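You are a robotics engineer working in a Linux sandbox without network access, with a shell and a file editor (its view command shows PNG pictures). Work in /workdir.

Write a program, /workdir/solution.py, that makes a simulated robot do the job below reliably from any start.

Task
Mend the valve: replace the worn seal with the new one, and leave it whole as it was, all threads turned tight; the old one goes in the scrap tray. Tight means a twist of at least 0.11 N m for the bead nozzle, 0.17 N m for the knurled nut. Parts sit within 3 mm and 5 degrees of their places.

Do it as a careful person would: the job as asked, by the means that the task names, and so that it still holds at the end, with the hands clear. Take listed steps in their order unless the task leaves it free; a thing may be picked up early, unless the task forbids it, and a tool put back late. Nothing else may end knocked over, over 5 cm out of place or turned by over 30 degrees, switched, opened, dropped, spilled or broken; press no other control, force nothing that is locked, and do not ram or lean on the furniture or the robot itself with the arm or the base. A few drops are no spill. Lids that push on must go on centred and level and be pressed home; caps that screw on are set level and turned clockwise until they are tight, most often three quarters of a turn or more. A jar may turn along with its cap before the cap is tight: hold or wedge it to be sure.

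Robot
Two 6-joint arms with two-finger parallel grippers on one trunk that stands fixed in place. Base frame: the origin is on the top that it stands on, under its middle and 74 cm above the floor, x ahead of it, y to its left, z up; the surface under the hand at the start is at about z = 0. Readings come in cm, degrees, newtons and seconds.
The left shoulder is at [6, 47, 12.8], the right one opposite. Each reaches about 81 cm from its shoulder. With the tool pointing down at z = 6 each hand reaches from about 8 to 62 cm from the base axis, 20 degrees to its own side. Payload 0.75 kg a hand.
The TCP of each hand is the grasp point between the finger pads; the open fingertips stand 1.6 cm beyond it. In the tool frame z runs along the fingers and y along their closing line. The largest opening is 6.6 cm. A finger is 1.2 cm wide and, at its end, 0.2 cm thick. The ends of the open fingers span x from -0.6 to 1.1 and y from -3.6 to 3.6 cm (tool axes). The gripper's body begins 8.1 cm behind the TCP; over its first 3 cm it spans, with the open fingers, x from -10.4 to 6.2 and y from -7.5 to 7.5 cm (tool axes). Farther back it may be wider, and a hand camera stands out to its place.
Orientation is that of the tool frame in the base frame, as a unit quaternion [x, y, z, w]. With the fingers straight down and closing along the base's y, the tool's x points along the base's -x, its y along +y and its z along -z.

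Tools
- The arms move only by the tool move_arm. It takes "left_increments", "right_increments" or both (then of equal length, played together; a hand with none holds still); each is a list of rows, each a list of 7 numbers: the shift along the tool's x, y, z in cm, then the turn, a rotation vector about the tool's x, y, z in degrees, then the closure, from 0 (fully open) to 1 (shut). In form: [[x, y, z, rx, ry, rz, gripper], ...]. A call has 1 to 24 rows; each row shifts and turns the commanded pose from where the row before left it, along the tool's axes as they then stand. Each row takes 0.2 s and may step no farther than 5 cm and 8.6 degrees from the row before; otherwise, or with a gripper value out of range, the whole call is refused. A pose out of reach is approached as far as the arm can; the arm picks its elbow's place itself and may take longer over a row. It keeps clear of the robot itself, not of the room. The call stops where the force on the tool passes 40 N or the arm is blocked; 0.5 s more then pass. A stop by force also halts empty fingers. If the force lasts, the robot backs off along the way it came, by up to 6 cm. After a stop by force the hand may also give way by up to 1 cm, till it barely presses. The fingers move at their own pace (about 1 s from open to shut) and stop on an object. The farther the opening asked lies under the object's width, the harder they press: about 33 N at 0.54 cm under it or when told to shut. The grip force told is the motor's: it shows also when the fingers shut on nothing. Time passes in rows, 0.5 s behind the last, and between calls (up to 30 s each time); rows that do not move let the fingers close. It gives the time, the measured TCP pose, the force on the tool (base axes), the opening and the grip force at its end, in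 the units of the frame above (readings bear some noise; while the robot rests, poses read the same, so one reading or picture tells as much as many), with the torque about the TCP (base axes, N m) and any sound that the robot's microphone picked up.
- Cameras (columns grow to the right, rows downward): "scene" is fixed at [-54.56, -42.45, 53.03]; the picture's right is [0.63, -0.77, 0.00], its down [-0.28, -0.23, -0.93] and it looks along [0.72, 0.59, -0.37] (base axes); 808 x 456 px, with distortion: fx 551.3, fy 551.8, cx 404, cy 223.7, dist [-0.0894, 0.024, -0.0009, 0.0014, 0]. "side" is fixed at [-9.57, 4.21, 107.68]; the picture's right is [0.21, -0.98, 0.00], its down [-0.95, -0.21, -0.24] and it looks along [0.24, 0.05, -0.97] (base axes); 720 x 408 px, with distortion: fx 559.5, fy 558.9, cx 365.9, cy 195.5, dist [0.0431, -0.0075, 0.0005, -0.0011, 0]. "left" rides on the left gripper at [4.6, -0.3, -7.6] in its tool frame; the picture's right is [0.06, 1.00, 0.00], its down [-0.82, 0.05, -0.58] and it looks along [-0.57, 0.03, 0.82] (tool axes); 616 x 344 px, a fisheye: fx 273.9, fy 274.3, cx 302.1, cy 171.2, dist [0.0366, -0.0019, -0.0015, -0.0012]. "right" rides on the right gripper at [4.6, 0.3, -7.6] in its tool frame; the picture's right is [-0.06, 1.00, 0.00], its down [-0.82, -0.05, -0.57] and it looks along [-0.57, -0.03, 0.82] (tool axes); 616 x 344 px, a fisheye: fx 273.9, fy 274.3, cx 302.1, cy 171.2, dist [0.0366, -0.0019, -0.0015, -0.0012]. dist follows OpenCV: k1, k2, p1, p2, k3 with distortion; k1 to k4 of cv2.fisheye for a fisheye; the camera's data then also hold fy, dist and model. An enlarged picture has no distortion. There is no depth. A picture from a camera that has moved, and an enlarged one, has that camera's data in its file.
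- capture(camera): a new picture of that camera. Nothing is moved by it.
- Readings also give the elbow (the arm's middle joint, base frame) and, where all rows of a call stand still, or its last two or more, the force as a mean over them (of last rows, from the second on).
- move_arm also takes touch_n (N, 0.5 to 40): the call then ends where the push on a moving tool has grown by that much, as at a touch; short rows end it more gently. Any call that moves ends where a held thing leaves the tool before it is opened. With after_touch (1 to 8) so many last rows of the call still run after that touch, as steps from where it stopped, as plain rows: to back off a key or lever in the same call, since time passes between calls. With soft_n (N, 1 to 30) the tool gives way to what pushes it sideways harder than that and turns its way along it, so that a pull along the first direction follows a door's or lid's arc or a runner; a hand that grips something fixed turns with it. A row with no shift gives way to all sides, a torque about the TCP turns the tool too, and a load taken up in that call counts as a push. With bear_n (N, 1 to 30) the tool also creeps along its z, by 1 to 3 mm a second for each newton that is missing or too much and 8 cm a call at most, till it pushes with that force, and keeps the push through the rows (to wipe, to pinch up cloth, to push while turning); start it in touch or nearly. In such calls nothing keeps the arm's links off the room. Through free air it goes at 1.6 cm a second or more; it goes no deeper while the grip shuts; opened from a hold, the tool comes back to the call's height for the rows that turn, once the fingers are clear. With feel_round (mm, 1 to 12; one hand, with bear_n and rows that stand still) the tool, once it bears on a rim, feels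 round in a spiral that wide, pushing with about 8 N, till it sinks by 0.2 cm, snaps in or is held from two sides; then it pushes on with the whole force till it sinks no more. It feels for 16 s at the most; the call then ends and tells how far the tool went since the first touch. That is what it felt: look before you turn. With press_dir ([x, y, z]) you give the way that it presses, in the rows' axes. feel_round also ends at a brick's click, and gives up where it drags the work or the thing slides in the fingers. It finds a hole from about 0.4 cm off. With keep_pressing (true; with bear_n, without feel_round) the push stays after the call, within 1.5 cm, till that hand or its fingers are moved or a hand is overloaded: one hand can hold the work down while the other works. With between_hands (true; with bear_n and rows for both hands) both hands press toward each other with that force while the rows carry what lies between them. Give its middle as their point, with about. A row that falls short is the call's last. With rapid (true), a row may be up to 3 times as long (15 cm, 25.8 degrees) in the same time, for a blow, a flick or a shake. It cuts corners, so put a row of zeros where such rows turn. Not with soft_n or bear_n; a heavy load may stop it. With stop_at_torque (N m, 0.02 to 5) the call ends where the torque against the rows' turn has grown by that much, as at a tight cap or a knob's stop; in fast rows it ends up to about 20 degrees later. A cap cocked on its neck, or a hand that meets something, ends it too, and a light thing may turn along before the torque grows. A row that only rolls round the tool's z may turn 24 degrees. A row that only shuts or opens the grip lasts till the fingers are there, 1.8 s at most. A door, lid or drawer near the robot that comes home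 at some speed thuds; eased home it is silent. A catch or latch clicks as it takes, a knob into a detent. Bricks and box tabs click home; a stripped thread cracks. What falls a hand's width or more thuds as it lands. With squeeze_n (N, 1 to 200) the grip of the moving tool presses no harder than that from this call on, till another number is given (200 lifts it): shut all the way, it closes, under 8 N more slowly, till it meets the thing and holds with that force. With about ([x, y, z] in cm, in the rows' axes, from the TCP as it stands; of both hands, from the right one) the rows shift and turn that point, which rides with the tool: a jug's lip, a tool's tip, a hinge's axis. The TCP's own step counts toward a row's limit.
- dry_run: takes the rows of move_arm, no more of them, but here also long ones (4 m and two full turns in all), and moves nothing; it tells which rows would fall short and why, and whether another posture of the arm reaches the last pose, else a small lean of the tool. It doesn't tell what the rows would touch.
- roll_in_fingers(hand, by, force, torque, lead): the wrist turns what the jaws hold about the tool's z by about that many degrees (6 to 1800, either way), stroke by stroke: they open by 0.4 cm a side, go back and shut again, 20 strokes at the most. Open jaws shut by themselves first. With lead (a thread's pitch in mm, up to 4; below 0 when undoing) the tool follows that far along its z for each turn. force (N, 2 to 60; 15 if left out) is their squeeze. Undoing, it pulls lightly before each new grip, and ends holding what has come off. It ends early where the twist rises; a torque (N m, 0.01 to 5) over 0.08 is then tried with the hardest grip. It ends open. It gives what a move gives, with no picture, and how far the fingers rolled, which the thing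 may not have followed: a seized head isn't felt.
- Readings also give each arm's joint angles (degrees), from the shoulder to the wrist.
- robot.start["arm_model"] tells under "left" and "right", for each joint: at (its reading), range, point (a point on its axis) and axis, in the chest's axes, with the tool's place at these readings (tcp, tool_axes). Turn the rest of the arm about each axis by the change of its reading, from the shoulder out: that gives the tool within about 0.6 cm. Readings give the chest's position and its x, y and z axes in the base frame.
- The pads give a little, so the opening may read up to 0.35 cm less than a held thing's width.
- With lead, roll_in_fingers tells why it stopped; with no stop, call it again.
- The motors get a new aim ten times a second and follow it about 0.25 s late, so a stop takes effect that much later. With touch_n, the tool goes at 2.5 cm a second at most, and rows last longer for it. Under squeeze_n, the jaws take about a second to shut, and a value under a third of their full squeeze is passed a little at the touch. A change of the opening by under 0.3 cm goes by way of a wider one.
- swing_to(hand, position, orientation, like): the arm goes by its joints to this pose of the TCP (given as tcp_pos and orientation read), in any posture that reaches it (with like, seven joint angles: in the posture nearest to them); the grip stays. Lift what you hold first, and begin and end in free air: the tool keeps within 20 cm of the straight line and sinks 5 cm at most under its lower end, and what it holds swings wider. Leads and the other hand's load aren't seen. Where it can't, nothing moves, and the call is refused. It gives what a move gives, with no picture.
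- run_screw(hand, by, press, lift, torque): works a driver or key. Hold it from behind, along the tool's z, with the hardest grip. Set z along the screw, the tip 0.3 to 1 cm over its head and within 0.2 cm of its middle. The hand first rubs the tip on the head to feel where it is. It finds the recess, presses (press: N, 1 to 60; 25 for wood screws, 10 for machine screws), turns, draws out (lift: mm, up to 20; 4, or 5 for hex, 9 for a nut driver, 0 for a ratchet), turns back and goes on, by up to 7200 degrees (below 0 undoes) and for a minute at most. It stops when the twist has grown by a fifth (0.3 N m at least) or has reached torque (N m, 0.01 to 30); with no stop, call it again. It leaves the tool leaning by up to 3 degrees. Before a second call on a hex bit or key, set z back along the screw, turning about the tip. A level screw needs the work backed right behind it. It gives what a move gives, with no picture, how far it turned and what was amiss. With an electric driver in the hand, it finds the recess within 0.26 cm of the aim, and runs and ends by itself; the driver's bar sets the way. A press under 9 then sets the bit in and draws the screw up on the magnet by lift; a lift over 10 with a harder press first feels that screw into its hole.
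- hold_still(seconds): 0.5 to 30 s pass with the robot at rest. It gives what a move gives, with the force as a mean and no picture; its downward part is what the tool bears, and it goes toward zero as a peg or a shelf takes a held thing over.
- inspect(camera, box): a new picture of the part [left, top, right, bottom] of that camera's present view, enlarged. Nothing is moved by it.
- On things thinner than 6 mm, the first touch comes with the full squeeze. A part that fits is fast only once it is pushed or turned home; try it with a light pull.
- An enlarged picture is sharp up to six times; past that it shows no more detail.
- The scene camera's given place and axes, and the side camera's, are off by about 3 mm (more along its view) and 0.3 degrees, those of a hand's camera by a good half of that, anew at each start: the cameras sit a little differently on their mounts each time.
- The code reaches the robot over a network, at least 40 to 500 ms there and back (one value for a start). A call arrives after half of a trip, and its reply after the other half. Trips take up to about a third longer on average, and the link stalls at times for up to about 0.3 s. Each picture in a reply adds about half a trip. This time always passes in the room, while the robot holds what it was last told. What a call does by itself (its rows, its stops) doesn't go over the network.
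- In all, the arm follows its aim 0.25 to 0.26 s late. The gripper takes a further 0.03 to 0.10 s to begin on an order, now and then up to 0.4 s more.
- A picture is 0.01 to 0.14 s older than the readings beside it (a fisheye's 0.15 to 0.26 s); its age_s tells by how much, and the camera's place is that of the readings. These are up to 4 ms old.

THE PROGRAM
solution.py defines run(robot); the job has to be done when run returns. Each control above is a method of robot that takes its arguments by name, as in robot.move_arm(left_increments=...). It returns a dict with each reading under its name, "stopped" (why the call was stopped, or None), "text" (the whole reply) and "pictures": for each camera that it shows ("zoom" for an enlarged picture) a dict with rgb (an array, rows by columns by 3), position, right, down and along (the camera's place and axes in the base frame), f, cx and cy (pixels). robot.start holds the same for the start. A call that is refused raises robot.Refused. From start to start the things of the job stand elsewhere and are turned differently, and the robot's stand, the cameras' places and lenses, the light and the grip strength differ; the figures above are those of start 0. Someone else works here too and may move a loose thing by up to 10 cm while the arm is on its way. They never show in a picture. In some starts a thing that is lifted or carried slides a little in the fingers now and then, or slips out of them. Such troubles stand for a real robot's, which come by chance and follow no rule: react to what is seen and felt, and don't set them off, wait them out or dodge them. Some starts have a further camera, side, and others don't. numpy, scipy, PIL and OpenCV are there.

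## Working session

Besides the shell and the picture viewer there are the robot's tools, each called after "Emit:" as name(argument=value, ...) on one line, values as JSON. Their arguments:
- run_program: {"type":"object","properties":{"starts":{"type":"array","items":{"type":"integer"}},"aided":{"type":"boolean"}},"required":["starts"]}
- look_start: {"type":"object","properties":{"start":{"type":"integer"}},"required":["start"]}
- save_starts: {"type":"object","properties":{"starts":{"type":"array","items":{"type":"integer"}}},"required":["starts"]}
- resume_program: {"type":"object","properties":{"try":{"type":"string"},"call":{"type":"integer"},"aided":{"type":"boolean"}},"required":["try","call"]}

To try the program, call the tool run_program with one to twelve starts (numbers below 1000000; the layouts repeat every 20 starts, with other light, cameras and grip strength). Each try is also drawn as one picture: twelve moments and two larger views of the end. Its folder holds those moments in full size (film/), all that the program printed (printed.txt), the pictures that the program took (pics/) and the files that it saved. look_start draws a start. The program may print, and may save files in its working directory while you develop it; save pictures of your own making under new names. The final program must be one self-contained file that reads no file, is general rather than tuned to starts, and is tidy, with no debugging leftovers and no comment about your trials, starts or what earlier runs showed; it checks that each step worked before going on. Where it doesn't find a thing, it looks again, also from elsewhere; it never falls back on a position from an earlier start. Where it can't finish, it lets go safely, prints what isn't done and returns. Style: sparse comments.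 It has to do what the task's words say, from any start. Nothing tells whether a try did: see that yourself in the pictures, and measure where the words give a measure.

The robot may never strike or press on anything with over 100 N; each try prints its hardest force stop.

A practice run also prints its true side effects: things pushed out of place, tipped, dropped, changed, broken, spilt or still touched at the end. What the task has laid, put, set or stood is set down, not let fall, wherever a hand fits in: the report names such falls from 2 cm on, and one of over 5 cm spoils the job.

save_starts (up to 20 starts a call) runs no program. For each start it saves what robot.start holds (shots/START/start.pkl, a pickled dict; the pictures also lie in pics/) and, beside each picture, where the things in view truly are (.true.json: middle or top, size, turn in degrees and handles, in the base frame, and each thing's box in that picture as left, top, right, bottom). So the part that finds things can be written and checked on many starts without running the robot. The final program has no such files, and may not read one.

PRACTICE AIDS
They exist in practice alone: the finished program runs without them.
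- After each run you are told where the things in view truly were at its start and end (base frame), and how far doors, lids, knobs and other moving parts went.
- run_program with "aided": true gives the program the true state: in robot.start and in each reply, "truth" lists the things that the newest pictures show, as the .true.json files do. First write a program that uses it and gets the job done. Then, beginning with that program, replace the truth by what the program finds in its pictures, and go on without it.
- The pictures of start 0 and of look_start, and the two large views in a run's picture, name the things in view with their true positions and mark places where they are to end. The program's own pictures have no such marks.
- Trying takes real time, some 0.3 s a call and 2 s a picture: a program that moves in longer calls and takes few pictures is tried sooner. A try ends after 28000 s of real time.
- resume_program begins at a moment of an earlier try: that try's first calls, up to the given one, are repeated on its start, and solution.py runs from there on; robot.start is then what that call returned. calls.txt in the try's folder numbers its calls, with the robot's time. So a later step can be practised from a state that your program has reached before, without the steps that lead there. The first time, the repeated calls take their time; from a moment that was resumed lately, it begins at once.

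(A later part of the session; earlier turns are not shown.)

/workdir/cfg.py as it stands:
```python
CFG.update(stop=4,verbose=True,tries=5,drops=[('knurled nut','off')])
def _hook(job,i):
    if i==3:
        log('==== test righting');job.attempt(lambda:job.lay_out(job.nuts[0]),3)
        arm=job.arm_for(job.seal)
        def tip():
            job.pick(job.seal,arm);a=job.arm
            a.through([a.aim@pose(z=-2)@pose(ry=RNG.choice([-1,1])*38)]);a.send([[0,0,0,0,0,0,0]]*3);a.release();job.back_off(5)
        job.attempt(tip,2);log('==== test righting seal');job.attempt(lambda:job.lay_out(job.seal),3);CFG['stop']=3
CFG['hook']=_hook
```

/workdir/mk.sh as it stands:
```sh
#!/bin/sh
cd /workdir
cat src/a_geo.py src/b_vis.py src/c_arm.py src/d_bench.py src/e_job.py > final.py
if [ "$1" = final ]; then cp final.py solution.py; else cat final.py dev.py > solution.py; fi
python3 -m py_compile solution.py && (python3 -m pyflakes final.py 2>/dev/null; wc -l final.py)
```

```bash
cd /workdir; cat src/d_bench.py
```

```text
# ---------------------------------------------------------------- the bench

FLOORS = 0, .4, .97, 7, 10.2, 12  # heights on which a loose part can come to rest


class Thing:
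    """width, grip: the fingers' gap on it and the TCP's height over its foot.
    home: its pose in the valve. entry: the height at which it meets the valve on the way there.
    rests: the angles by which it may lie tipped."""

    def __init__(self, name, shape, tint=None, width=0., grip=0., home=None, entry=0., rests=()):
        self.name, self.shape, self.tint, self.width, self.grip = name, shape, tint, width, grip
        self.home, self.entry, self.rests = home, entry, (0, *rests)
        self.pose, self.last = home, None
        self.long = shape.radius > 3
        self.opening = width + 1.3

    def middle(self, T):
        return apply(T, [0, 0, min(self.shape.middle[2], 1.6)])

    def on_valve(self):
        if self.pose is None or self.home is None:
            return False
        return self.pose[2, 3] > 5 and np.hypot(*offset(self.pose, self.home)[:2]) < 1.2 and tilt(self.pose) < 25

    def seated(self):
        if not self.on_valve():
            return False
        miss = offset(self.pose, self.home)
        return abs(miss[:3]).max() < .3 and tilt(self.pose) < 3 and (abs(miss[5]) < 4 or not self.long)

    def attitudes(self, T):
        """Every way in which it may lie where it would stand at T."""
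        return [lying(self.shape, *T[:3, 3], heading(T) + turn, tip)
                for tip in self.rests for turn in (range(0, 360, 30) if tip % 180 else [0])]

    def lose(self):
        if self.pose is not None:
            self.last, self.pose = self.pose, None


class Bench:
    """Where things are, and how the arms look at them and move among them."""

    def __init__(self, robot):
        self.robot, self.arm = robot, None
        self.arms = [Arm(robot, 'right'), Arm(robot, 'left')]
        self.nuts = [Thing('knurled nut', NUT, 'black', 2.4, 2.1, pose(0, y, 12), 13.25, (56, 92, 180))
                     for y in (-STUD, STUD)]
        self.plate = Thing('nozzle plate', PLATE, 'blue', 3.97, 2.3, pose(z=10.2), 13.25)
        self.seat = Thing('needle seat', SEAT, 'brass', 1.95, 3.1, pose(z=9), 11, (90, 180))
        self.housing = Thing('valve housing', HOUSING, 'steel', 3.96, 2.4, pose(z=7), 13.25)
        self.worn = Thing('worn seal', SEAL, 'brown', 1.93, 2.65, pose(z=7), 11, (103, 180))
        self.seal = Thing('new seal', SEAL, 'green', 1.93, 2.65, pose(z=7), 11, (103, 180))
        self.seal.pose = None
        self.tray, self.leaflet = Thing('scrap tray', TRAY, 'red'), Thing('leaflet', LEAFLET)
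        self.things = [*self.nuts, self.plate, self.seat, self.housing, self.worn, self.seal, self.tray, self.leaflet]
        self.fixtures = [(STAND, pose())]

    def placed(self, *but):
        return self.fixtures + [(t.shape, t.pose) for t in self.things if t.pose is not None and t not in but]

    def valve(self):
        return [(STAND, pose())] + [(t.shape, t.pose) for t in self.things if t.on_valve()]

    def other(self, arm):
        return self.arms[1 - self.arms.index(arm)]

    # -- seeing

    def fixed_views(self, frame):
        views = []
        for name in ('side', 'scene'):
            if name in self.robot.start['pictures']:
                picture = self.robot.capture(camera=name)['pictures'][name]
                views.append(View(picture, inv(frame) @ camera_pose(picture)))
                views[-1].sample_table(apply(inv(frame), BENCH))
        return views

    def find_valve(self):
        views = self.fixed_views(pose())
        x, y, yaw = best_place(views, valve_score, grid(range(8, 50), range(-30, 31), spread(30, 15)), (1, 1, 10))[0]
        T, fits = pose(x, y, rz=yaw), []
        things = [(shape, T @ U) for shape, U in self.valve()]
        for view in views:
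            M = view.seek(things, T, grid(spread(4, .25), spread(4, .25), [0], [0], [0], spread(12, 3)))[0]
            fits.append(view.fit(things, T, [3, 3, .3, .3, .3, 10], M, widths=(2, 1.5, 1, 1)))
        M, quality = max(fits, key=lambda fit: fit[1])
        if quality < .55:
            return False
        frame = pose(*(M @ T)[:2, 3], rz=heading(M @ T))
        for arm in self.arms:
            arm.frame = arm.first_frame = frame
        self.fixtures[1:] = [(POLE, inv(frame))] + [(FOOT, pose(*arm.shoulder())) for arm in self.arms]
        return True

    def find_leaflet(self, view):
        places = grid(range(2, 40, 2), range(-40, 41, 2), spread(45, 5))
        (x, y, yaw), score = best_place([view, *self.fixed_views(self.arm.frame)], leaflet_score, places, (2, 2, 5))
        if score > .6:
            self.leaflet.pose = pose(x, y, rz=yaw)

    def sight(self, view, doubt=0):
        """Correct the view and the arm by the valve's edges. doubt: degrees that the camera may be off."""
        things, M = self.valve(), np.eye(4)
        if doubt:
            turns = grid([0], [0], spread(1, 1), spread(doubt, .5), spread(doubt, .5), spread(.6 * doubt, 2))
            M = view.seek(things, view.camera, turns)[0]
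        M, quality = view.fit(things, pose(z=11), np.repeat([.3, 1], 3) * (1 + doubt), M,
                              widths=(6, 4, 3, 2, 1.5, 1, 1))
        if quality > .55:
            view.correct(M)
            self.arm.learn(view)
        return quality > .55

    def match(self, view, thing, T, reach):
        """The pose near T that suits the picture (anywhere over T if that is the thing's home), and how well."""
        things, others = [(thing.shape, T)], self.placed(thing)
        if T is thing.home:
            heights, tips = np.arange(0, thing.entry - T[2, 3] + .3, .1), spread(15 * thing.long, 1.5)
            nudges, play = grid([0], [0], heights, tips, [0], [0]), [.12, .12, 1, 3, 1, 1 if thing.long else .1]
            pivot = T
        else:
            across, tipped = spread(reach, max(.1, reach / 15)), 25 < tilt(T) < 155
            turns = spread(10, 10) if tipped else spread(6 * reach * thing.long, 1.5)
            nudges = grid(across, across, [0], [0], [0], turns)
            play = [reach, reach, .4, .05, .05, 5 * reach if thing.long or tipped else .05]
            pivot = pose(*thing.middle(T))
        M, quality = view.fit(things, pivot, play, view.seek(things, pivot, nudges, others)[0], others)
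        return M @ T, quality

    def spot(self, view, thing, poses, reach=1.):
        """Look for a thing near any of these poses, and note where it is."""
        others = self.placed(thing)
        T, quality = max((self.match(view, thing, T, reach) for T in poses),
                         key=lambda fit: (fit[1] - .45) * len(view.outline([(thing.shape, fit[0])], others)))
        found = quality > .52 and view.share(thing.tint, thing.shape, T, others) > .3
        if found:
            thing.pose = T
        else:
            thing.lose()
        return found

    def hints(self, view, thing):
        """Poses at which the thing would stand in a patch of its colour, the likeliest first."""
        others, hints = self.placed(thing), []
        rise, yaw_before = 1.4 * thing.middle(pose())[2], 0 if thing.last is None else heading(thing.last)
        for patch, floor in itertools.product(view.patches(thing.tint, others), FLOORS):
            uv = np.argwhere(patch)[:, ::-1]
            P = view.onto(uv[::len(uv) // 200 + 1], floor + rise)
            (x, y), _, yaw = cv2.minAreaRect(P[:, :2].astype(np.float32))
            if (abs(apply(self.arm.frame, [x, y, 0])[:2] - (30, 0)) > (35, 58)).any() \
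                    or within([x, y, floor + .1], others) or floor and not within([x, y, floor - .1], others):
                continue
            for turn in (yaw, yaw + 90) if thing.long else (yaw_before,):
                T = pose(x, y, floor, rz=yaw_before + wrap(2 * (turn - yaw_before)) / 2)
                area = view.mask([(thing.shape, T)])
                hints.append(((area & patch).sum() / (area | patch).sum(), T))
        return [T for overlap, T in sorted(hints, key=lambda hint: -hint[0]) if overlap > .15]

    def measure(self, view):
        """Find how the held part sits in the fingers."""
        arm, others = self.arm, self.valve()
        things, view.screens = view.screens[1:], view.screens[:1]
        pivot = view.tool @ pose(.3, 0, .8)
        play = [1, .15, 1, .7, 10, .7 if arm.held.long else .1]
        slides = grid(spread(1.2, .1), [0], spread(1.5, .1), [0], spread(20, 4), [0])
        kept, slid = (view.fit(things, pivot, play, start, others)
                      for start in (np.eye(4), view.seek(things, pivot, slides, others)[0]))
        M, quality = slid if slid[1] > kept[1] + .07 else kept
        if quality > .45:
            arm.grasp = inv(view.tool) @ M @ things[0][1]
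        view.screens = arm.hand(view.tool)
        return quality > .45

    # -- moving

    def room(self, arm, T, width=None):
        return clearance(arm.hand(T, width) + [(WRIST, T)], self.placed())

    def way(self, start, goal):
        """Legs of poses across from over the start to over the goal, as low and straight as there is room."""
        arm = self.arm
        needed = min(1.5, self.room(arm, start) - .1, self.room(arm, arm.eased(goal)) - .1)
        middle, (low, high) = (start[:2, 3] + goal[:2, 3]) / 2, sorted((start[2, 3], goal[2, 3]))
        for via in sorted(grid(spread(12, 6), spread(12, 6)), key=np.linalg.norm):
            for z in np.arange(low, max(high, 26) + 1.5, 1.5):
                A, B = (raised(T, max(z - T[2, 3], 0)) for T in (start, goal))
                stops = [A, pose(*middle + via, z) @ pose(*-B[:3, 3]) @ B, B] if via.any() else [A, B]
                legs = [arm.between(a, b) for a, b in zip(stops, stops[1:])]
                if all(self.room(arm, T) > needed for leg in legs for T in leg[::-1]) \
                        and all(arm.reaches(T) for leg in legs for T in leg[::-3]):
                    return A, legs, B
        raise Trouble(f'the {arm.side} arm has no free way')

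    def travel(self, goal, within=.3):
        """Go up as far as needed, across, and down to the goal."""
        arm, start = self.arm, self.arm.tool()
        A, legs, B = self.way(start, goal)
        if A[2, 3] > start[2, 3]:
            arm.follow(arm.between(start, raised(A, .6)))
            arm.settle(raised(A, .3), .4)
        for leg in legs:
            arm.follow(leg)
        if B[2, 3] > goal[2, 3]:
            arm.settle(B, .4)
            arm.follow(arm.between(B, goal))
        arm.settle(goal, within)

    def rest(self, arm):
        self.arm = arm
        self.travel(inv(arm.frame) @ down(28, -44 * np.sign(arm.yaw), 30, 0), 1.)

    def use(self, arm):
        """Make this the working arm, with the other out of its way."""
        if arm is not self.arm:
            self.rest(self.other(arm))
            self.arm = arm
        if len(arm.sightings) < 4:
            self.calibrate()

    def look_at(self, target, height, turn=0, box=NEAR):
        """A view of the target from this height over it, or from higher and farther back if need be."""
        arm, yaw = self.arm, self.arm.yaw + turn
        away, places = arm.shoulder() - target[:2], []
        swerve = wrap(np.degrees(np.arctan2(*-away[::-1])) - yaw)
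        for rise, back in grid(range(0, 16, 5), spread(28, 2)):
            x, y = target[:2] + back * away / np.linalg.norm(away)
            T = down(x, y, target[2] + height + rise, yaw + np.clip(swerve, -4 * abs(back), 4 * abs(back)))
            T = T @ pose(.3 * (height + rise) - 1)
            blind = not within(target, self.placed()) and hidden(target, apply(T, [4.6, 0, -7.6]), self.placed())
            places.append((rise + abs(back) + 20 * blind, T))
        for _, T in sorted(places, key=lambda place: place[0]):
            if arm.reaches(T, 25) and self.room(arm, T) > 3:
                self.travel(T, 1.)
                return arm.look(box)
        return None

    def calibrate(self):
        arm = self.arm
        arm.grip(OPEN)
        for height, turn in ((19, -90), (14, -40), (13, 45), (12, 0), (16, 0), (16, -60), (15, 20)):
            view = self.look_at(np.array([0, 0, 10.]), height, turn * np.sign(arm.yaw))
            if view and self.sight(view, 4 if arm.sightings else 10) and self.leaflet.pose is None:
                self.find_leaflet(arm.look(WIDE))
            if len(arm.sightings) >= 4:
                return
        raise Trouble(f'the {arm.side} hand does not see the valve')

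    def whereabouts(self, thing):
        """Where to look for a thing, and with the hand turned how far."""
        last = [] if thing.last is None else [np.r_[thing.last[:2, 3], 1]]
        yield from itertools.product(last, [0])
        for view in self.fixed_views(self.arm.frame):
            yield from ((thing.middle(T), 0) for T in self.hints(view, thing)[:2])
        yield from itertools.product(last, (-90, 90))
        for x, y in ((18, -25), (35, -25), (15, 0), (42, 0), (35, 25), (18, 25)):
            yield apply(inv(self.arm.frame), [x, y, 1]), 0

    def search(self, thing):
        """Find a loose thing, wherever and however it lies."""
        for target, turn in self.whereabouts(thing):
            if not self.arm.held:
                above = down(*target[:2], 12, 0)
                self.use(max(self.arms, key=lambda arm: arm.bend(above) + 99 * (arm is self.arm and arm.bend(above) > 32)))
            turn *= np.sign(self.arm.yaw)
            wide = self.look_at(target, 15, turn, WIDE)
            for T in self.hints(wide, thing)[:3] if wide else ():
                close = self.look_at(thing.middle(T), 10, turn)
                if close and self.spot(close, thing, thing.attitudes(T), 1.5):
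                    return
        raise Trouble(f'the {thing.name} is nowhere to be seen')
```

```bash
cd /workdir; cat src/e_job.py
```

```text
# ---------------------------------------------------------------- the job

SWING, LEAN = 96, 40
ROOMS = 1.2, .6, .3, .1
NUT_TORQUE, NOZZLE_TORQUE = .17, .11


class Job(Bench):

    # -- where and how to hold

    def arm_for(self, part):
        """The arm that works on this part of the valve."""
        return max(self.arms, key=lambda arm: arm.bend(down(*part.home[:2, 3], 18, 0)) + 5 * (arm is self.arms[0]))

    def grips(self, arm, part, T, slant=0, turn=135):
        """Tool poses that close across a part lying at T, those along its axis first."""
        waist, found = part.grip - 1.1 if tilt(T) < 25 else min(part.grip - 1.1, 1.5), []
        spins = (arm.yaw, -arm.yaw) if part.long else spread(180, 15)[:-1] + (arm.yaw - heading(T)) * (tilt(T) < 25)
        for lean, spin in grid(spread(slant, 10), spins):
            grip = T @ pose(z=waist, rz=spin) @ pose(ry=180 - lean) @ pose(-.25, 0, -1.1)
            swerve = abs(wrap(heading(grip) - arm.yaw))
            if tilt(grip) > 176 - LEAN and abs(grip[2, 1]) < .3 and (swerve <= turn or part.long):
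                sunk = lowest(part.shape, T) + .3 - lowest(fingers(part.opening), grip)
                found.append((10 * abs(lean) + swerve + 600 * abs(grip[2, 1]), raised(grip, max(sunk, 0))))
        return [grip for _, grip in sorted(found, key=lambda one: one[0])]

    def grip_for(self, arm, part, T, rooms=ROOMS, slant=0, turn=135):
        """The best of the grips that the arm reaches with this much room round the hand."""
        others = self.placed(part)
        for room, grip in itertools.product(rooms, self.grips(arm, part, T, slant, turn)):
            if arm.reaches(grip, 24) and arm.reaches(arm.eased(raised(grip, 7))) and all(
                    clearance([(fingers(part.opening), U), (WRIST, U)], others) > room
                    for U in (grip, raised(grip, 3), arm.eased(raised(grip, 7)))):
                return grip
        return None

    def parking(self, takers):
        """A free pose on the table for the held part, as upright as the hand can lean, in reach of the takers."""
        arm, part, slant = self.arm, self.arm.held, self.arm.slant()
        rest = min(rest for rest in part.rests if abs(slant) - rest < LEAN + (15 if rest else 27))
        tip = np.clip(np.sign(slant) * rest, slant - LEAN, slant + LEAN)
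        toward = sum(a.shoulder() for a in (arm, *takers))
        places = sorted(grid(spread(30, 1.5), spread(33, 1.5)),
                        key=lambda p: np.linalg.norm(p - 8 * toward / np.linalg.norm(toward)))
        for (gap, room, bend), (x, y) in itertools.product(((3.7, 1.8, 34), (2.5, 1.2, 27)), places):
            if apply(arm.frame, [x, y, 0])[0] < 7 or min(a.bend(down(x, y, 3, 0)) for a in (arm, *takers)) < bend \
                    or clearance([(part.shape, pose(x, y))], self.placed()) < gap + 3 * (abs(slant) > 25):
                continue
            for yaw in [0] if part.long else arm.yaw + spread(45, 15):
                T, after = (lying(part.shape, x, y, 0, yaw, angle) for angle in (tip, np.sign(slant) * rest))
                tools = arm.holding(T), arm.eased(arm.holding(raised(T, 5)))
                if all(arm.reaches(U, bend) and self.room(arm, U, part.opening) > room
                       for U, bend in zip(tools, (24, 17))) \
                        and all(self.grip_for(a, part, after, [room], max(rest - 25, 0), 50) is not None for a in takers):
                    return T
        raise Trouble(f'there is no room for the {part.name}')

    def tray_place(self):
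        for x, y in sorted(grid(spread(2, 1), spread(3, 1)), key=np.linalg.norm):
            T = pose(*apply(self.tray.pose, [x, y, .4]))
            grip = self.grip_for(self.arm, self.worn, T, [.6])
            if grip is not None and self.arm.reaches(grip @ pose(1)):
                return turned(T, heading(grip))
        raise Trouble('the scrap tray is out of reach')

    # -- taking and setting down

    def shut_on(self, part):
        arm, T = self.arm, part.pose
        arm.grip()
        part.lose()
        excess = arm.get('gripper_width') - part.width
        if not -.35 < excess < (.35 if tilt(T) < 25 else .8):
            raise Trouble(f'the fingers missed the {part.name}')
        grasp = inv(arm.tool()) @ T
        grasp = grasp @ pose(rz=0 if part.long else heading(inv(grasp)))
        arm.held, arm.grasp = part, pose(y=-part.middle(grasp)[1]) @ grasp

    def back_off(self, by):
        self.arm.lift(raised(self.arm.tool(), by), 2.)

    def let_go(self, T):
        """Open, rise, and see where the part has come to rest: at T, unless it was held aslant."""
        arm = self.arm
        aslant, part = abs(arm.slant()) > 25, arm.release()
        arm.grip(max(part.opening, arm.get('gripper_width') + 1))
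        self.back_off(5)
        if aslant or not self.spot(arm.look(), part, [T]):
            self.locate(part)

    def locate(self, part):
        """Find a part whose place is not known: in the valve if it was last there, else anywhere."""
        if part.pose is None and part.last is not None and part.home is not None \
                and np.hypot(*offset(part.last, part.home)[:2]) < 3:
            self.use(self.arm_for(part))
            self.travel(down(*part.home[:2, 3], 19, self.arm.yaw))
            self.spot(self.arm.look(), part, [part.home])
        if part.pose is None:
            self.search(part)

    def take(self, part, slant=0):
        """Take a loose part with the working arm."""
        arm, grip = self.arm, self.grip_for(self.arm, part, part.pose, ROOMS, slant)
        if grip is None:
            raise Trouble(f'the {arm.side} hand cannot get at the {part.name}')
        arm.grip(part.opening + .5 * (tilt(part.pose) > 25))
        self.travel(raised(grip, 7))
        for height, step in ((3, 1.5), (0, .7)):
            before = part.pose
            if not self.spot(arm.look(), part, [before]):
                raise Trouble(f'the {part.name} is not where it was')
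            grip = part.pose @ inv(before) @ grip
            arm.settle(raised(grip, arm.tool()[2, 3] - grip[2, 3]))
            arm.tare()
            if not arm.lower(raised(grip, height), step, 15 if height else 9) and arm.tool()[2, 3] > grip[2, 3] + .4:
                part.lose()
                raise Trouble(f'the fingers met something over the {part.name}')
        self.shut_on(part)
        self.back_off(3.5)

    def put(self, T):
        """Set the held part down on the table or in the tray."""
        arm = self.arm
        self.travel(arm.holding(raised(T, 4)))
        self.measure(arm.look())
        arm.tare()
        if not arm.lower(arm.holding(raised(T, .9)), 1., 15):
            self.fixtures.append((arm.held.shape, T))
            raise Trouble(f'something lies under the {arm.held.name}')
        arm.lower(arm.holding(raised(T, -.7)), .25, 4)
        here = arm.tool() @ arm.grasp
        self.let_go(pose(*here[:2, 3], T[2, 3], rz=heading(here)))

    def park(self, *takers):
        self.put(self.parking(takers or [self.arm]))

    def move(self, part, arm):
        """Have whichever hand gets at a loose part park it for this arm."""
        for room, slant, taker in itertools.product(ROOMS, [0] if part.long else [0, 180], (arm, self.other(arm))):
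            if self.grip_for(taker, part, part.pose, [room], slant) is not None:
                self.use(taker)
                self.take(part, slant)
                self.park(arm)
                return
        part.lose()
        raise Trouble(f'no hand can get at the {part.name}')

    def bring(self, part, arm):
        """Move and right a loose part till this arm can take it straight from above."""
        for _ in range(5):
            self.locate(part)
            if part.on_valve() or self.grip_for(arm, part, part.pose, ROOMS[:2]) is not None:
                return
            self.move(part, arm)
        raise Trouble(f'the {part.name} does not stand up')

    def pick(self, part, arm):
        self.bring(part, arm)
        self.use(arm)
        (self.pull_off if part.on_valve() else self.take)(part)

    # -- work in the valve

    def reach_into_valve(self, part, grip):
        """Lower the open fingers round a part of the valve."""
        arm = self.arm
        arm.grip(part.opening)
        self.travel(raised(grip, max((18.6 if part.shape is NUT else 17.3) - grip[2, 3], 3)), .15)
        if not self.sight(arm.look()):
            part.lose()
            raise Trouble('the valve cannot be made out')
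        arm.settle(raised(grip, arm.tool()[2, 3] - grip[2, 3]))
        arm.tare()
        if not (arm.lower(raised(grip, 1)) and arm.lower(grip, .5)) and arm.tool()[2, 3] > grip[2, 3] + .3:
            part.lose()
            raise Trouble(f'the fingers met something over the {part.name}')

    def pull_off(self, part):
        """Draw a part up out of the valve."""
        T = part.pose if part.long else pose(*part.pose[:3, 3])
        self.reach_into_valve(part, self.grips(self.arm, part, T)[0])
        self.shut_on(part)
        self.withdraw()

    def withdraw(self):
        arm, part = self.arm, self.arm.held
        clear = raised(part.home, max(part.entry, 12) + 1.8 - part.home[2, 3])
        for attempt in range(5):
            if arm.lift(arm.holding(clear, heading(arm.tool()))):
                return
            arm.shift(np.array([0, 0, -.3, 0, 0, 0]))
            arm.wiggle(.35 + .05 * attempt, 3 * part.long)
            self.measure(arm.look())
        raise Trouble(f'the {part.name} sticks in the valve')

    def push_home(self, T):
        """Lower the held part into the valve, wiggling it where it catches."""
        arm, part = self.arm, self.arm.held
        at = lambda z: arm.holding(raised(T, z - T[2, 3]), arm.yaw)
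        foot = lambda: (arm.tool() @ arm.grasp)[2, 3]
        self.travel(at(max(part.entry + 3, 15)), .15)
        for _ in range(4):
            view = arm.look()
            if not self.measure(view):
                raise Trouble(f'the {part.name} sits badly in the fingers')
            if not part.long:
                self.sight(view)
            arm.settle(at(foot()), .12)
            arm.tare()
            if arm.lower(at(part.entry + .4), .5):
                caught = []
                while len(caught) < 4 or caught[-4] - caught[-1] > .5:
                    arm.lower(at(T[2, 3] - .5), .3, 3.5, .16 if part.long else np.inf, .12)
                    if foot() < T[2, 3] + .25:
                        return
                    caught.append(foot())
                    arm.wiggle(.3 + .1 * min(len(caught), 3), 3 * part.long)
                    self.measure(arm.look())
            self.withdraw()
            arm.lift(at(part.entry + 2.5))
        raise Trouble(f'the {part.name} does not go in')

    # -- threads

    def unscrew(self, nut):
        arm = self.arm
        start = down(*nut.home[:2, 3], 14.5, arm.yaw - SWING / 2)
        self.reach_into_valve(nut, start)
        for strokes in (26 if nut.seated() else 2, 3, 3, 4, 6, 10):
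            for stroke in range(strokes):
                if stroke % 6 == 0:
                    arm.settle(start, .12)
                arm.send(arm.rolling(-SWING, 0, 1) + [[0] * 6 + [1]] + arm.rolling(SWING, nut.opening, 1), squeeze_n=200)
            arm.settle(raised(start, .15), .12)
            nut.pose = raised(nut.home, .6)
            self.shut_on(nut)
            if arm.lift(raised(start, 2.2), .5, 10):
                return
            arm.lower(start, .5, 25)
            nut.pose = arm.release().last
            arm.grip(nut.opening)
        raise Trouble(f'the {nut.name} does not come off')

    def screw_down(self, nut):
        """Run a nut that sits on its stud down, with a light grip, till it gets stiff."""
        arm, twists = self.arm, []
        start = down(*nut.home[:2, 3], 14.3, arm.yaw + SWING / 2)
        self.reach_into_valve(nut, start)
        for stroke in range(40):
            if stroke % 6 == 0:
                arm.settle(start, .12)
            arm.send(arm.rolling(SWING, 0, 2), squeeze_n=15)
            twists.append(arm.twist())
            if abs(arm.get('gripper_width') - nut.width) > .35:
                nut.lose()
                raise Trouble(f'the {nut.name} is not on its stud')
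            if min(twists[-2:]) > min(np.median(twists), .06) + .08:
                break
            arm.send(arm.rolling(-SWING, nut.opening, 1))
        arm.grip(nut.opening)
        self.tighten(nut, turned(start, -SWING / 2), 60, NUT_TORQUE)

    def tighten(self, part, T, swing, torque):
        """Twist clockwise in small steps till the wrist tells, twice over, well more than this torque."""
        arm, start = self.arm, turned(T, swing / 2)
        for _ in range(4):
            arm.follow(arm.between(arm.tool(), start))
            arm.settle(start, .1)
            idle = []
            for _ in range(4):
                arm.send(arm.rolling(2, part.opening))
                idle.append(arm.twist())
            arm.grip()
            if abs(arm.get('gripper_width') - part.width) > .35:
                raise Trouble(f'the fingers missed the {part.name}')
            twists, turn = [0], 0
            while turn < swing and min(twists[-2:]) < torque + .07:
                step = np.clip(15 * (torque + .11 - twists[-1]), .5, 3)
                arm.send(arm.rolling(step, 0))
                twists.append(arm.twist() - np.mean(idle[1:]))
                turn += step
            arm.grip(part.opening)
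            if np.median(twists[-3:]) > torque + .05:
                self.back_off(5)
                return
        raise Trouble(f'the {part.name} does not get tight')

    # -- steps; each may be begun again from wherever a mishap left it

    def survey(self):
        if self.arm is None and not self.find_valve():
            raise Trouble('the valve is nowhere to be seen')
        self.use(self.arm_for(self.seal))

    def lay_out(self, *parts):
        for part in parts:
            self.bring(part, self.arm_for(part))

    def take_off(self, part):
        self.locate(part)
        if part.on_valve():
            self.use(self.arm_for(part))
            (self.unscrew if part in self.nuts else self.pull_off)(part)
            self.park(*self.arms * (part is self.worn))
        elif part.pose[2, 3] > 5:
            self.move(part, self.arm_for(part))
        if part.pose[2, 3] > 5:
            raise Trouble(f'the {part.name} is still on the valve')

    def put_on(self, part):
        self.locate(part)
        if not part.seated():
            self.pick(part, self.arm_for(part))
            self.push_home(pose(*self.housing.pose[:2, 3] * .7) @ part.home if part is self.seat else part.home)
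            self.let_go(part.home)
        if not part.seated():
            raise Trouble(f'the {part.name} is not seated')

    def screw_on(self, nut):
        self.locate(nut)
        if not nut.on_valve():
            self.pick(nut, self.arm_for(nut))
            self.push_home(raised(nut.home, .6))
            self.let_go(nut.home)
        if not nut.on_valve():
            raise Trouble(f'the {nut.name} is not on its stud')
        self.use(self.arm_for(nut))
        self.screw_down(nut)
        if not (self.spot(self.arm.look(), nut, [nut.home]) and nut.seated()):
            raise Trouble(f'the {nut.name} is not down on the plate')

    def tighten_nozzle(self):
        self.use(self.arm_for(self.plate))
        nozzle, grip = Thing('bead nozzle', PLATE, width=2.1), down(*self.plate.pose[:2, 3], 14, self.arm.yaw)
        self.reach_into_valve(nozzle, grip)
        self.tighten(nozzle, grip, 40, NOZZLE_TORQUE)

    def scrap(self):
        self.locate(self.tray)
        self.locate(self.worn)
        if not self.in_tray():
            self.pick(self.worn, max(self.arms, key=lambda arm: arm.bend(down(*self.tray.pose[:2, 3], 6, 0))))
            view = self.look_at(self.tray.middle(self.tray.pose), 9, 0, WIDE)
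            if not (view and self.spot(view, self.tray, [self.tray.pose])):
                self.tray.lose()
                self.search(self.tray)
            self.put(self.tray_place())
        if not self.in_tray():
            raise Trouble('the worn seal is not in the scrap tray')

    def in_tray(self):
        return (abs(apply(inv(self.tray.pose), self.worn.middle(self.worn.pose))) < (4.2, 5.7, 2.4)).all()

    def steps(self):
        off = *self.nuts, self.plate, self.seat, self.housing, self.worn
        on = self.seal, self.housing, self.seat, self.plate
        return [('find the valve', self.survey), ('find the new seal', functools.partial(self.locate, self.seal)),
                *[(f'take off the {part.name}', functools.partial(self.take_off, part)) for part in off],
                ('lay out the parts', functools.partial(self.lay_out, *on, *self.nuts)),
                *[(f'fit the {part.name}', functools.partial(self.put_on, part)) for part in on],
                *[(f'screw on the {nut.name}', functools.partial(self.screw_on, nut)) for nut in self.nuts[::-1]],
                ('tighten the bead nozzle', self.tighten_nozzle), ('scrap the worn seal', self.scrap)]

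    def recover(self):
        """Empty the working hand safely and lift it clear."""
        arm, part = self.arm, self.arm.held
        if part:
            here = arm.tool() @ arm.grasp
            if np.hypot(*offset(here, part.home)[:2]) > 1 or here[2, 3] > part.entry:
                self.back_off(2)
                self.park()
                return
            arm.tare()
            arm.lower(arm.holding(part.home, heading(arm.tool())), .3, 8, play=.12)
            arm.release()
        arm.grip(np.clip(arm.get('gripper_width') + 1.3, 3.2, OPEN))
        self.back_off(np.clip(20 - arm.tool()[2, 3], 0, 6))

    def attempt(self, step, tries=6):
        for _ in range(tries):
            try:
                step()
                return True
            except (Trouble, self.robot.Refused) as trouble:
                print(f'Trouble: {trouble}.')
            if self.arm and step != self.recover:
                self.attempt(self.recover, 3)
        return False


def run(robot):
    job = Job(robot)
    steps = job.steps()
    while steps and job.attempt(steps[0][1]):
        del steps[0]
    if job.arm:
        job.attempt(functools.partial(job.rest, job.arm), 2)
    print('Not done: ' + ', '.join(name for name, _ in steps) + '.' if steps else 'The valve is mended.')
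```

```bash
cd /workdir; cat dev.py; echo ------; cat devlib.py; echo -----; cat tl.py; echo -----; cat lg.sh; echo ----; cat t19.py; ls; ls runs | tail -20
```

```text
# ================================================================ development only
import os, pickle, time, traceback, glob
np.set_printoptions(suppress=True, linewidth=250, precision=2)
exec(open('/workdir/devlib.py').read())
------
CFG=dict(stop=99,verbose=True);exec(open('/workdir/cfg.py').read())
class Spy:
    def __init__(s,robot): s.robot=robot;s.start=robot.start;s.Refused=robot.Refused;s.n=0;s.clock=robot.start['clock'];s.truth={};s.last=robot.start
    def __getattr__(s,name):
        def f(**k):
            r=getattr(s.robot,name)(**k);s.n+=1;s.clock=r.get('clock',s.clock)
            if 'truth' in r: s.truth=r['truth']
            s.last=r
            if name=='inspect' or name=='capture': s.pic=list(r['pictures'].values())[0]
            if r.get('stopped'): log('STOP',r['stopped'][:150])
            for l in r['text'].split('\n'):
                if any(w in l for w in('thud','crack','click','sound','heard','short')): log('TEXT',l[:200])
            return r
        return f
SPY=JOB=None;NP=[0]
LOG=open('log.txt','w')
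def log(*a): print('%4d %6.1f'%(SPY.n,SPY.clock),*a,flush=True,file=LOG)
_print=print
def print(*a,**k):
    if not k: log('!!!!',*a);_print(SPY.n,*a)
    else: _print(*a,**k)
def brief(T): return 'p%s t%s y%.1f'%(T[:3,3],np.degrees(T[:2,2]*np.sign(T[2,2])).round(1),heading(T))
def truth_of(name):
    name={'new seal':'seal'}.get(name,name);V=JOB.V
    return [((np.array(t['centre'])-V).round(2).tolist(),t['yaw']+90,t['tilt']) for t in SPY.truth if t['name']==name and 'centre' in t] if V is not None else []
def overlay(view,things,tag,others=()):
    im=(255*(view.rgb/255.)**.8).astype(np.uint8)
    if things:
        for u,w in view.project(view.outline(things,others)[:,:3]).round().astype(int): im[max(w-1,0):w+1,max(u-1,0):u+1]=(255,255,0)
    cv2.putText(im,'%d %s'%(SPY.n,tag),(5,20),0,.6,(255,0,0),2)
    cv2.imwrite('o%04d_%s.jpg'%(SPY.n,tag.split()[0]),im[...,::-1],[1,88])
def wrapm(cls,name,after=None,before=None):
    f=getattr(cls,name)
    def g(self,*a,**k):
        st=before(self,*a,**k) if before else None
        r=f(self,*a,**k)
        if after: after(self,r,st,*a,**k)
        return r
    setattr(cls,name,g)
def _vi(self,r,st,picture,*a,**k): self.rgb=picture['rgb'];self.meta={k:v for k,v in picture.items() if k!='rgb'};self.q=[]
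wrapm(View,'__init__',_vi)
wrapm(View,'fit',lambda s,r,st,*a,**k:s.q.append(round(float(r[1]),2)))
wrapm(View,'share',lambda s,r,st,*a,**k:s.q.append('sh%.2f'%r))
def _look(arm,view,st,*a,**k):
    pickle.dump(dict(jpg=cv2.imencode('.jpg',view.rgb,[1,97])[1],meta=view.meta,camera=view.camera,tool=view.tool,joints=view.joints,side=arm.side,width=arm.get('gripper_width'),held=arm.held and arm.held.name,grasp=arm.grasp,table=view.table,truth=SPY.truth,V=JOB.V,poses=[t.pose for t in JOB.things],frame=arm.frame),open('v%04d.pkl'%SPY.n,'wb'))
wrapm(Arm,'look',_look)
def _sight(s,r,cam,view,*a,**k):
    log('sight',s.arm.side,r,view.q,'corr',vector(pose(z=-11)@cam@inv(view.camera)@pose(z=11)),'left',vector(pose(z=-11)@inv(s.arm.frame)@s.arm.place(view.joints+s.arm.learnt[:6])@s.arm.lens@pose(*s.arm.learnt[6:12])@inv(view.camera)@pose(z=11)));overlay(view,s.valve(),'sight');view.q=[]
wrapm(Bench,'sight',_sight,lambda s,view,*a,**k:view.camera)
def _spot(s,r,st,view,thing,T,*a,**k):
    T=T[0];log('spot',thing.name,r,view.q if len(view.q)<3 else [view.q[0],max(view.q[1:-2] or [0]),*view.q[-2:]],brief(thing.pose)+' tilt %.0f'%tilt(thing.pose) if r else '','exp',T[:3,3],'TRUE',truth_of(thing.name));overlay(view,[(thing.shape,thing.pose if r else T)],'spot %s %s'%(thing.name,r),s.placed(thing));view.q=[]
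wrapm(Bench,'spot',_spot)
def _meas(s,r,g0,view,*a,**k):
    a=s.arm;T=view.tool@a.grasp;P=pose(.3,0,.8)
    log('measure',a.held.name,r,view.q,'slid',vector(inv(P)@a.grasp@inv(g0)@P),'g',a.grasp[:3,3],'slant %.1f'%a.slant(),brief(T),'TRUE',truth_of(a.held.name));v=view.screens;view.screens=v[:1];overlay(view,v[1:],'measure %s'%r);view.screens=v;view.q=[]
wrapm(Bench,'measure',_meas,lambda s,*a,**k:s.arm.grasp)
def _hints(s,r,st,view,thing): log('hints',thing.name,[T[:3,3] for T in r[:4]]);overlay(view,[(thing.shape,T) for T in r[:4]],'hints '+thing.name)
wrapm(Bench,'hints',_hints)
wrapm(Bench,'find_leaflet',lambda s,r,st,view:(log('leaflet',s.leaflet.pose is not None and (s.leaflet.pose@pose(9.65))[:2,3],s.leaflet.pose is not None and heading(s.leaflet.pose),truth_of('leaflet')),overlay(view,[(LEAFLET,s.leaflet.pose)] if s.leaflet.pose is not None else [],'leaflet')))
wrapm(Bench,'calibrate',lambda s,r,st:log('calib',s.arm.side,s.arm.learnt,s.arm.frame[:2,3],apply(s.arm.lens,s.arm.tips)[:,2]-1.6))
wrapm(Bench,'travel',lambda s,r,st,goal,*a:log('travel',s.arm.side,brief(goal),'miss',offset(s.arm.tool(),s.arm.eased(goal)),'calls',SPY.n-st),lambda s,*a:SPY.n)
def state(a):
    T=a.tool();return brief(T@a.grasp if a.held else T),'load',a.load(),'F',a.get('force'),'Mz',a.twist(),'w',a.get('gripper_width'),a.get('grip_force')
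if CFG['verbose']: wrapm(Arm,'advance',lambda s,r,st,*a:log('   adv',*state(s)))
for n in('lower','lift','wiggle','grip'): wrapm(Arm,n,lambda s,r,st,*a,n=n,**k:log(' ',n,r,*state(s)))
def _send(s,r,st,rows,**k):
    if len(rows) and abs(np.array(rows)[:,:5]).max()==0 and abs(np.array(rows)[:,5]).max()>0: log('   roll',brief(s.tool()),'Mz',s.twist(),'F',s.get('force'),'w',s.get('gripper_width'),s.get('grip_force'))
wrapm(Arm,'send',_send)
for n in('take','move','recover','screw_down','put','pull_off','withdraw','push_home','unscrew','screw_on','tighten','search','rest'):
    wrapm(Job,n,None,lambda s,*a,n=n,**k:log('>>',n,*[getattr(x,'name',getattr(x,'side','')) for x in a]))
def dump(job):
    ix=lambda t:job.things.index(t)
    enc=lambda v:('T',ix(v)) if isinstance(v,Thing) else ('A',job.arms.index(v)) if isinstance(v,Arm) else ('V',v)
    return dict(arm=enc(job.arm),V=job.V,fix=[T for _,T in job.fixtures],things=[{k:enc(v) for k,v in vars(t).items() if k in('pose','last')} for t in job.things],
        arms=[{k:enc(v) for k,v in vars(a).items() if k not in('robot','reply')} for a in job.arms])
def load(job,d):
    dec=lambda e:job.things[e[1]] if e[0]=='T' else job.arms[e[1]] if e[0]=='A' else e[1]
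    job.arm=dec(d['arm']);job.V=d['V'];job.fixtures=list(zip((STAND,POLE,FOOT,FOOT),d['fix']))
    for o,s in zip(job.things+job.arms,d['things']+d['arms']):
        for k,v in s.items(): setattr(o,k,dec(v))
def run(robot):
    global SPY,JOB
    first=0;ck=None;t0=time.time()
    if 'arm_model' not in robot.start or robot.start['clock']>1:
        ck=pickle.load(open(CFG['resume'],'rb'));robot.start.setdefault('arm_model',ck['model']);robot.start['pictures']={c:None for c in ck['cams']}
    SPY=Spy(robot);JOB=job=Job(SPY);job.V=None
    for t in robot.start.get('truth',[]):
        if t['name']=='nozzle plate': job.V=np.array([*t['centre'][:2],0])
    if ck: load(job,ck['job']);first=ck['step'];SPY.n=ck['n']
    log('begin',time.strftime('%X'),job.V,list(robot.start['pictures']))
    try:
        for i,(name,step) in enumerate(job.steps()):
            if i>=first and CFG.get('hook'): CFG['hook'](job,i)
            if i<first: continue
            pickle.dump(dict(job=dump(job),step=i,n=SPY.n,model=robot.start['arm_model'],cams=list(robot.start['pictures'])),open('ck%02d_call%d.pkl'%(i,SPY.n),'wb'))
            if i>=CFG['stop']: break
            log('==== step',i,name,'real %.0f cpu %.0f'%(time.time()-t0,time.process_time()))
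            if not job.attempt(step,CFG.get('tries',4)): raise Trouble('gave up: '+name)
        else: job.attempt(functools.partial(job.rest,job.arm),2)
        log('DONE',time.strftime('%X'));print('done, real %.0f'%(time.time()-t0))
    except Exception as e:
        print('step',i,repr(e),'real %.0f'%(time.time()-t0));traceback.print_exc(file=LOG);log('FAILED',time.strftime('%X'))
RNG=np.random.default_rng()
def _drop(phase):
    def f(job,*a,**k):
        arm=job.arm;key=(arm.held.name,phase);D=CFG.get('drops',[])
        if key in D:
            D.remove(key)
            if phase=='off' and not arm.held.long: arm.shift(np.r_[RNG.normal(0,CFG.get('spread',1.2),2),0,0,0,0])
            if phase=='on' and not arm.held.long:
                arm.through([arm.aim@pose(ry=RNG.choice([-1,1])*RNG.uniform(22,35))])
            w=arm.get('gripper_width');part=arm.release();arm.grip(w+1.5);log('TESTDROP',key)
            raise Trouble('test drop')
    return f
wrapm(Job,'park',None,_drop('off'));wrapm(Job,'push_home',None,_drop('on'))
-----
import sys,pickle,time
exec(open('src/a_geo.py').read()+open('src/b_vis.py').read())
np.set_printoptions(suppress=True,linewidth=220,precision=2)
def views(run):
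    L=pickle.load(open(f'runs/{run}/log.pkl','rb'));off,mount,X,seen=pickle.load(open(f'runs/{run}/cal.pkl','rb'));X=X@mount
    out=[]
    for r,p,C,tr in L:
        tool=C@inv(X);v=View(p,C,[(fingers(r['right_gripper_width']),tool)]);v.tool=tool;v.r=r;v.rgb=p['rgb'];v.truth=tr
        v.table=np.array([-.15,.175,4.85]);v.sample_table(grid(range(-30,30,2),range(-30,30,2),[0]),v.table);out.append(v)
    return out
def draw(v,things,others=(),im=None,k=1,col=(255,255,0)):
    if im is None: im=cv2.resize((255*(v.rgb/255.)**.7).astype(np.uint8),None,fx=k,fy=k,interpolation=cv2.INTER_CUBIC)
    E=v.outline(things,others)
    for u,w in ((v.project(E[:,:3])+.5)*k-.5).round().astype(int): im[max(w-1,0):w+1,max(u-1,0):u+1]=col
    return im
def sheet(ims,cols,f='v/a.png'):
    ims=list(ims)
    while len(ims)%cols: ims.append(0*ims[0])
    cv2.imwrite(f,np.vstack([np.hstack(ims[i:i+cols]) for i in range(0,len(ims),cols)])[...,::-1])
exec(open('src/c_arm.py').read()+open('src/d_bench.py').read()+open('src/e_job.py').read())
import glob
NAMES=['knurled nut','knurled nut','nozzle plate','needle seat','valve housing','worn seal','new seal','scrap tray','leaflet']
SHAPES=[NUT,NUT,PLATE,SEAT,HOUSING,SEAL,SEAL,TRAY,LEAFLET]
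def loadv(f):
    d=pickle.load(open(f,'rb'));p=dict(d['meta'],rgb=cv2.imdecode(d['jpg'],1))
    v=View(p,d['camera'],[(fingers(round(d['width'],1)),d['tool'])]);v.tool=d['tool'];v.table=d['table'];v.rgb=p['rgb'];v.d=d;v.name=f
    return v
-----
#!/bin/sh
# lg.sh run from to [all]
if [ "$4" = all ]; then P='^$'; else P='   roll\|   adv'; fi
grep -v "$P" runs/$1/log.txt | awk -v a=$2 -v b=$3 '$1+0>=a && $1+0<=b' | sed 's/  */ /g; s/\[ /[/g; s/ \]/]/g; s/ left \[.*//' | cut -c1-${W:-200}
----
from tl import *
TR=pickle.load(open('truth20.pkl','rb'))
V=dict(enumerate([(16,0),(26,-10),(26,0),(31,-10),(26,5),(31,-10),(31,5),(26,-5),(26,5),(26,-5),(36,-5),(26,0),(36,-10),(26,-5),(21,-5),(31,0),(26,-5),(31,-10),(31,-10),(26,-5)]))
S=dict(enumerate([(17.2,-24.7),(22.7,-23.5),(16.6,-5.9),(15.9,-26.7),(32.2,-15.2),(27,-24.7),(17.8,7.3),(21.9,-29.1),(32.9,-1.3),(22.3,-23.8),(12.2,-14.3),(24.7,-16.5),(30.8,-28.7),(15.2,-18.8),(14.7,-18.6),(13.6,-0.4),(23.1,-26.2),(19,-17.8),(6.7,-19.3),(11.8,-9.8)]))
class R: Refused=KeyError
def setup(n):
    r=R();r.start=pickle.load(open(f'shots/{n}/start.pkl','rb'));j=Job(r);F=pose(*V[n])
    for a in j.arms: a.frame=F
    j.fixtures[1:]=[(POLE,inv(F))]+[(FOOT,pose(*a.shoulder())) for a in j.arms]
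    j.seal.pose=pose(*np.subtract(S[n],V[n]));j.arm=j.arm_for(j.seal)
    import json
    for f in glob.glob(f'shots/{n}/pics/*scene*.true.json')+glob.glob(f'shots/{n}/pics/*side*.true.json'):
        t=json.load(open(f));t=t if isinstance(t,list) else t.get('things',t)
        for x in t:
            if x['name']=='leaflet' and 'centre' in x: j.leaflet.pose=pose(*np.subtract(x['centre'][:2],V[n]),rz=x['yaw']+90)@pose(-9.65)
    return j
if __name__=='__main__':
  for n in range(20):
    j=setup(n);arm=j.arm;t0=time.time();out=[n,arm.side,j.leaflet.pose is not None]
    for p in (*j.nuts,j.plate,j.seat,j.housing,j.worn):
        a=j.arm=j.arm_for(p);g=j.grips(a,p,p.home)[0];G=inv(g)@p.home;a.held=p;a.grasp=G@pose(rz=0 if p.long else heading(inv(G)));p.pose=None
        T=j.parking(j.arms if p is j.worn else [a]);p.pose=T;a.held=None;out+=[a.side[0],T[:2,3].tolist()]
    j.arm=arm
    g=j.grip_for(arm,j.seal,j.seal.pose,ROOMS[:2])
    if g is not None: out+=['direct',round(heading(g)),round(clearance([(fingers(3.2),g),(WRIST,g)],j.placed(j.seal)),1)]
    else:
        for room,sl,a in itertools.product(ROOMS,(0,180),(arm,j.other(arm))):
            g=j.grip_for(a,j.seal,j.seal.pose,[room],sl)
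            if g is not None: break
        if g is None: out+=['NONE']
        else:
            j.arm=a;a.held=j.seal;G=inv(g)@j.seal.pose;a.grasp=G@pose(rz=heading(inv(G)));j.seal.pose=None
            T=j.parking([arm]);out+=[a.side,room,round(heading(g)),'slant',round(a.slant()),'park',T[:3,3],round(heading(T))];j.seal.pose=pose(*T[:2,3]);a.held=None;j.arm=arm
    out+=[[j.grip_for(j.arm_for(p),p,p.pose,ROOMS[:1]) is not None for p in (j.seal,j.housing,j.seat,j.plate,*j.nuts)].count(False)]
    j.tray.pose=pose(-8.5,33);a=j.arm=j.arms[1];j.worn.pose=None;T=j.tray_place();out+=['tray',T[:2,3]-(-8.5,33),round(heading(T))]
    print(*out,'%.1fs'%(time.time()-t0))
__pycache__
arm0.py
cal9.pkl
cfg.py
dev.py
devlib.py
exp.py
expg.py
expj.py
final.py
ins.py
lg.sh
lib0.py
mk.sh
mont.py
pics
pj.py
runs
shots
solution.py
src
src_024
src_026
start0
t1.py
t10.py
t11.py
t12.py
t13.py
t14.py
t15.py
t16.py
t17.py
t18.py
t19.py
t2.py
t20.py
t3.py
t4.py
t5.py
t6.py
t7.py
t8.py
t9.py
t_fing.py
t_leaf.py
t_leaf2.py
t_meas.py
tl.py
tools_list.py
truth20.pkl
v
vis0.py
025_start7
026_start0
026_start1
026_start10
026_start12
026_start15
026_start18
026_start2
026_start3
026_start4
026_start6
026_start8
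026_start9
027_start1
028_start13
028_start14
028_start16
028_start19
028_start5
028_start7
```

```bash
cd /workdir; cp cfg.py cfg_droptest.py; echo "CFG.update(stop=99,verbose=True,tries=6)" > cfg.py; ./mk.sh; cp -r src src_029
```

```text
1445 final.py
```

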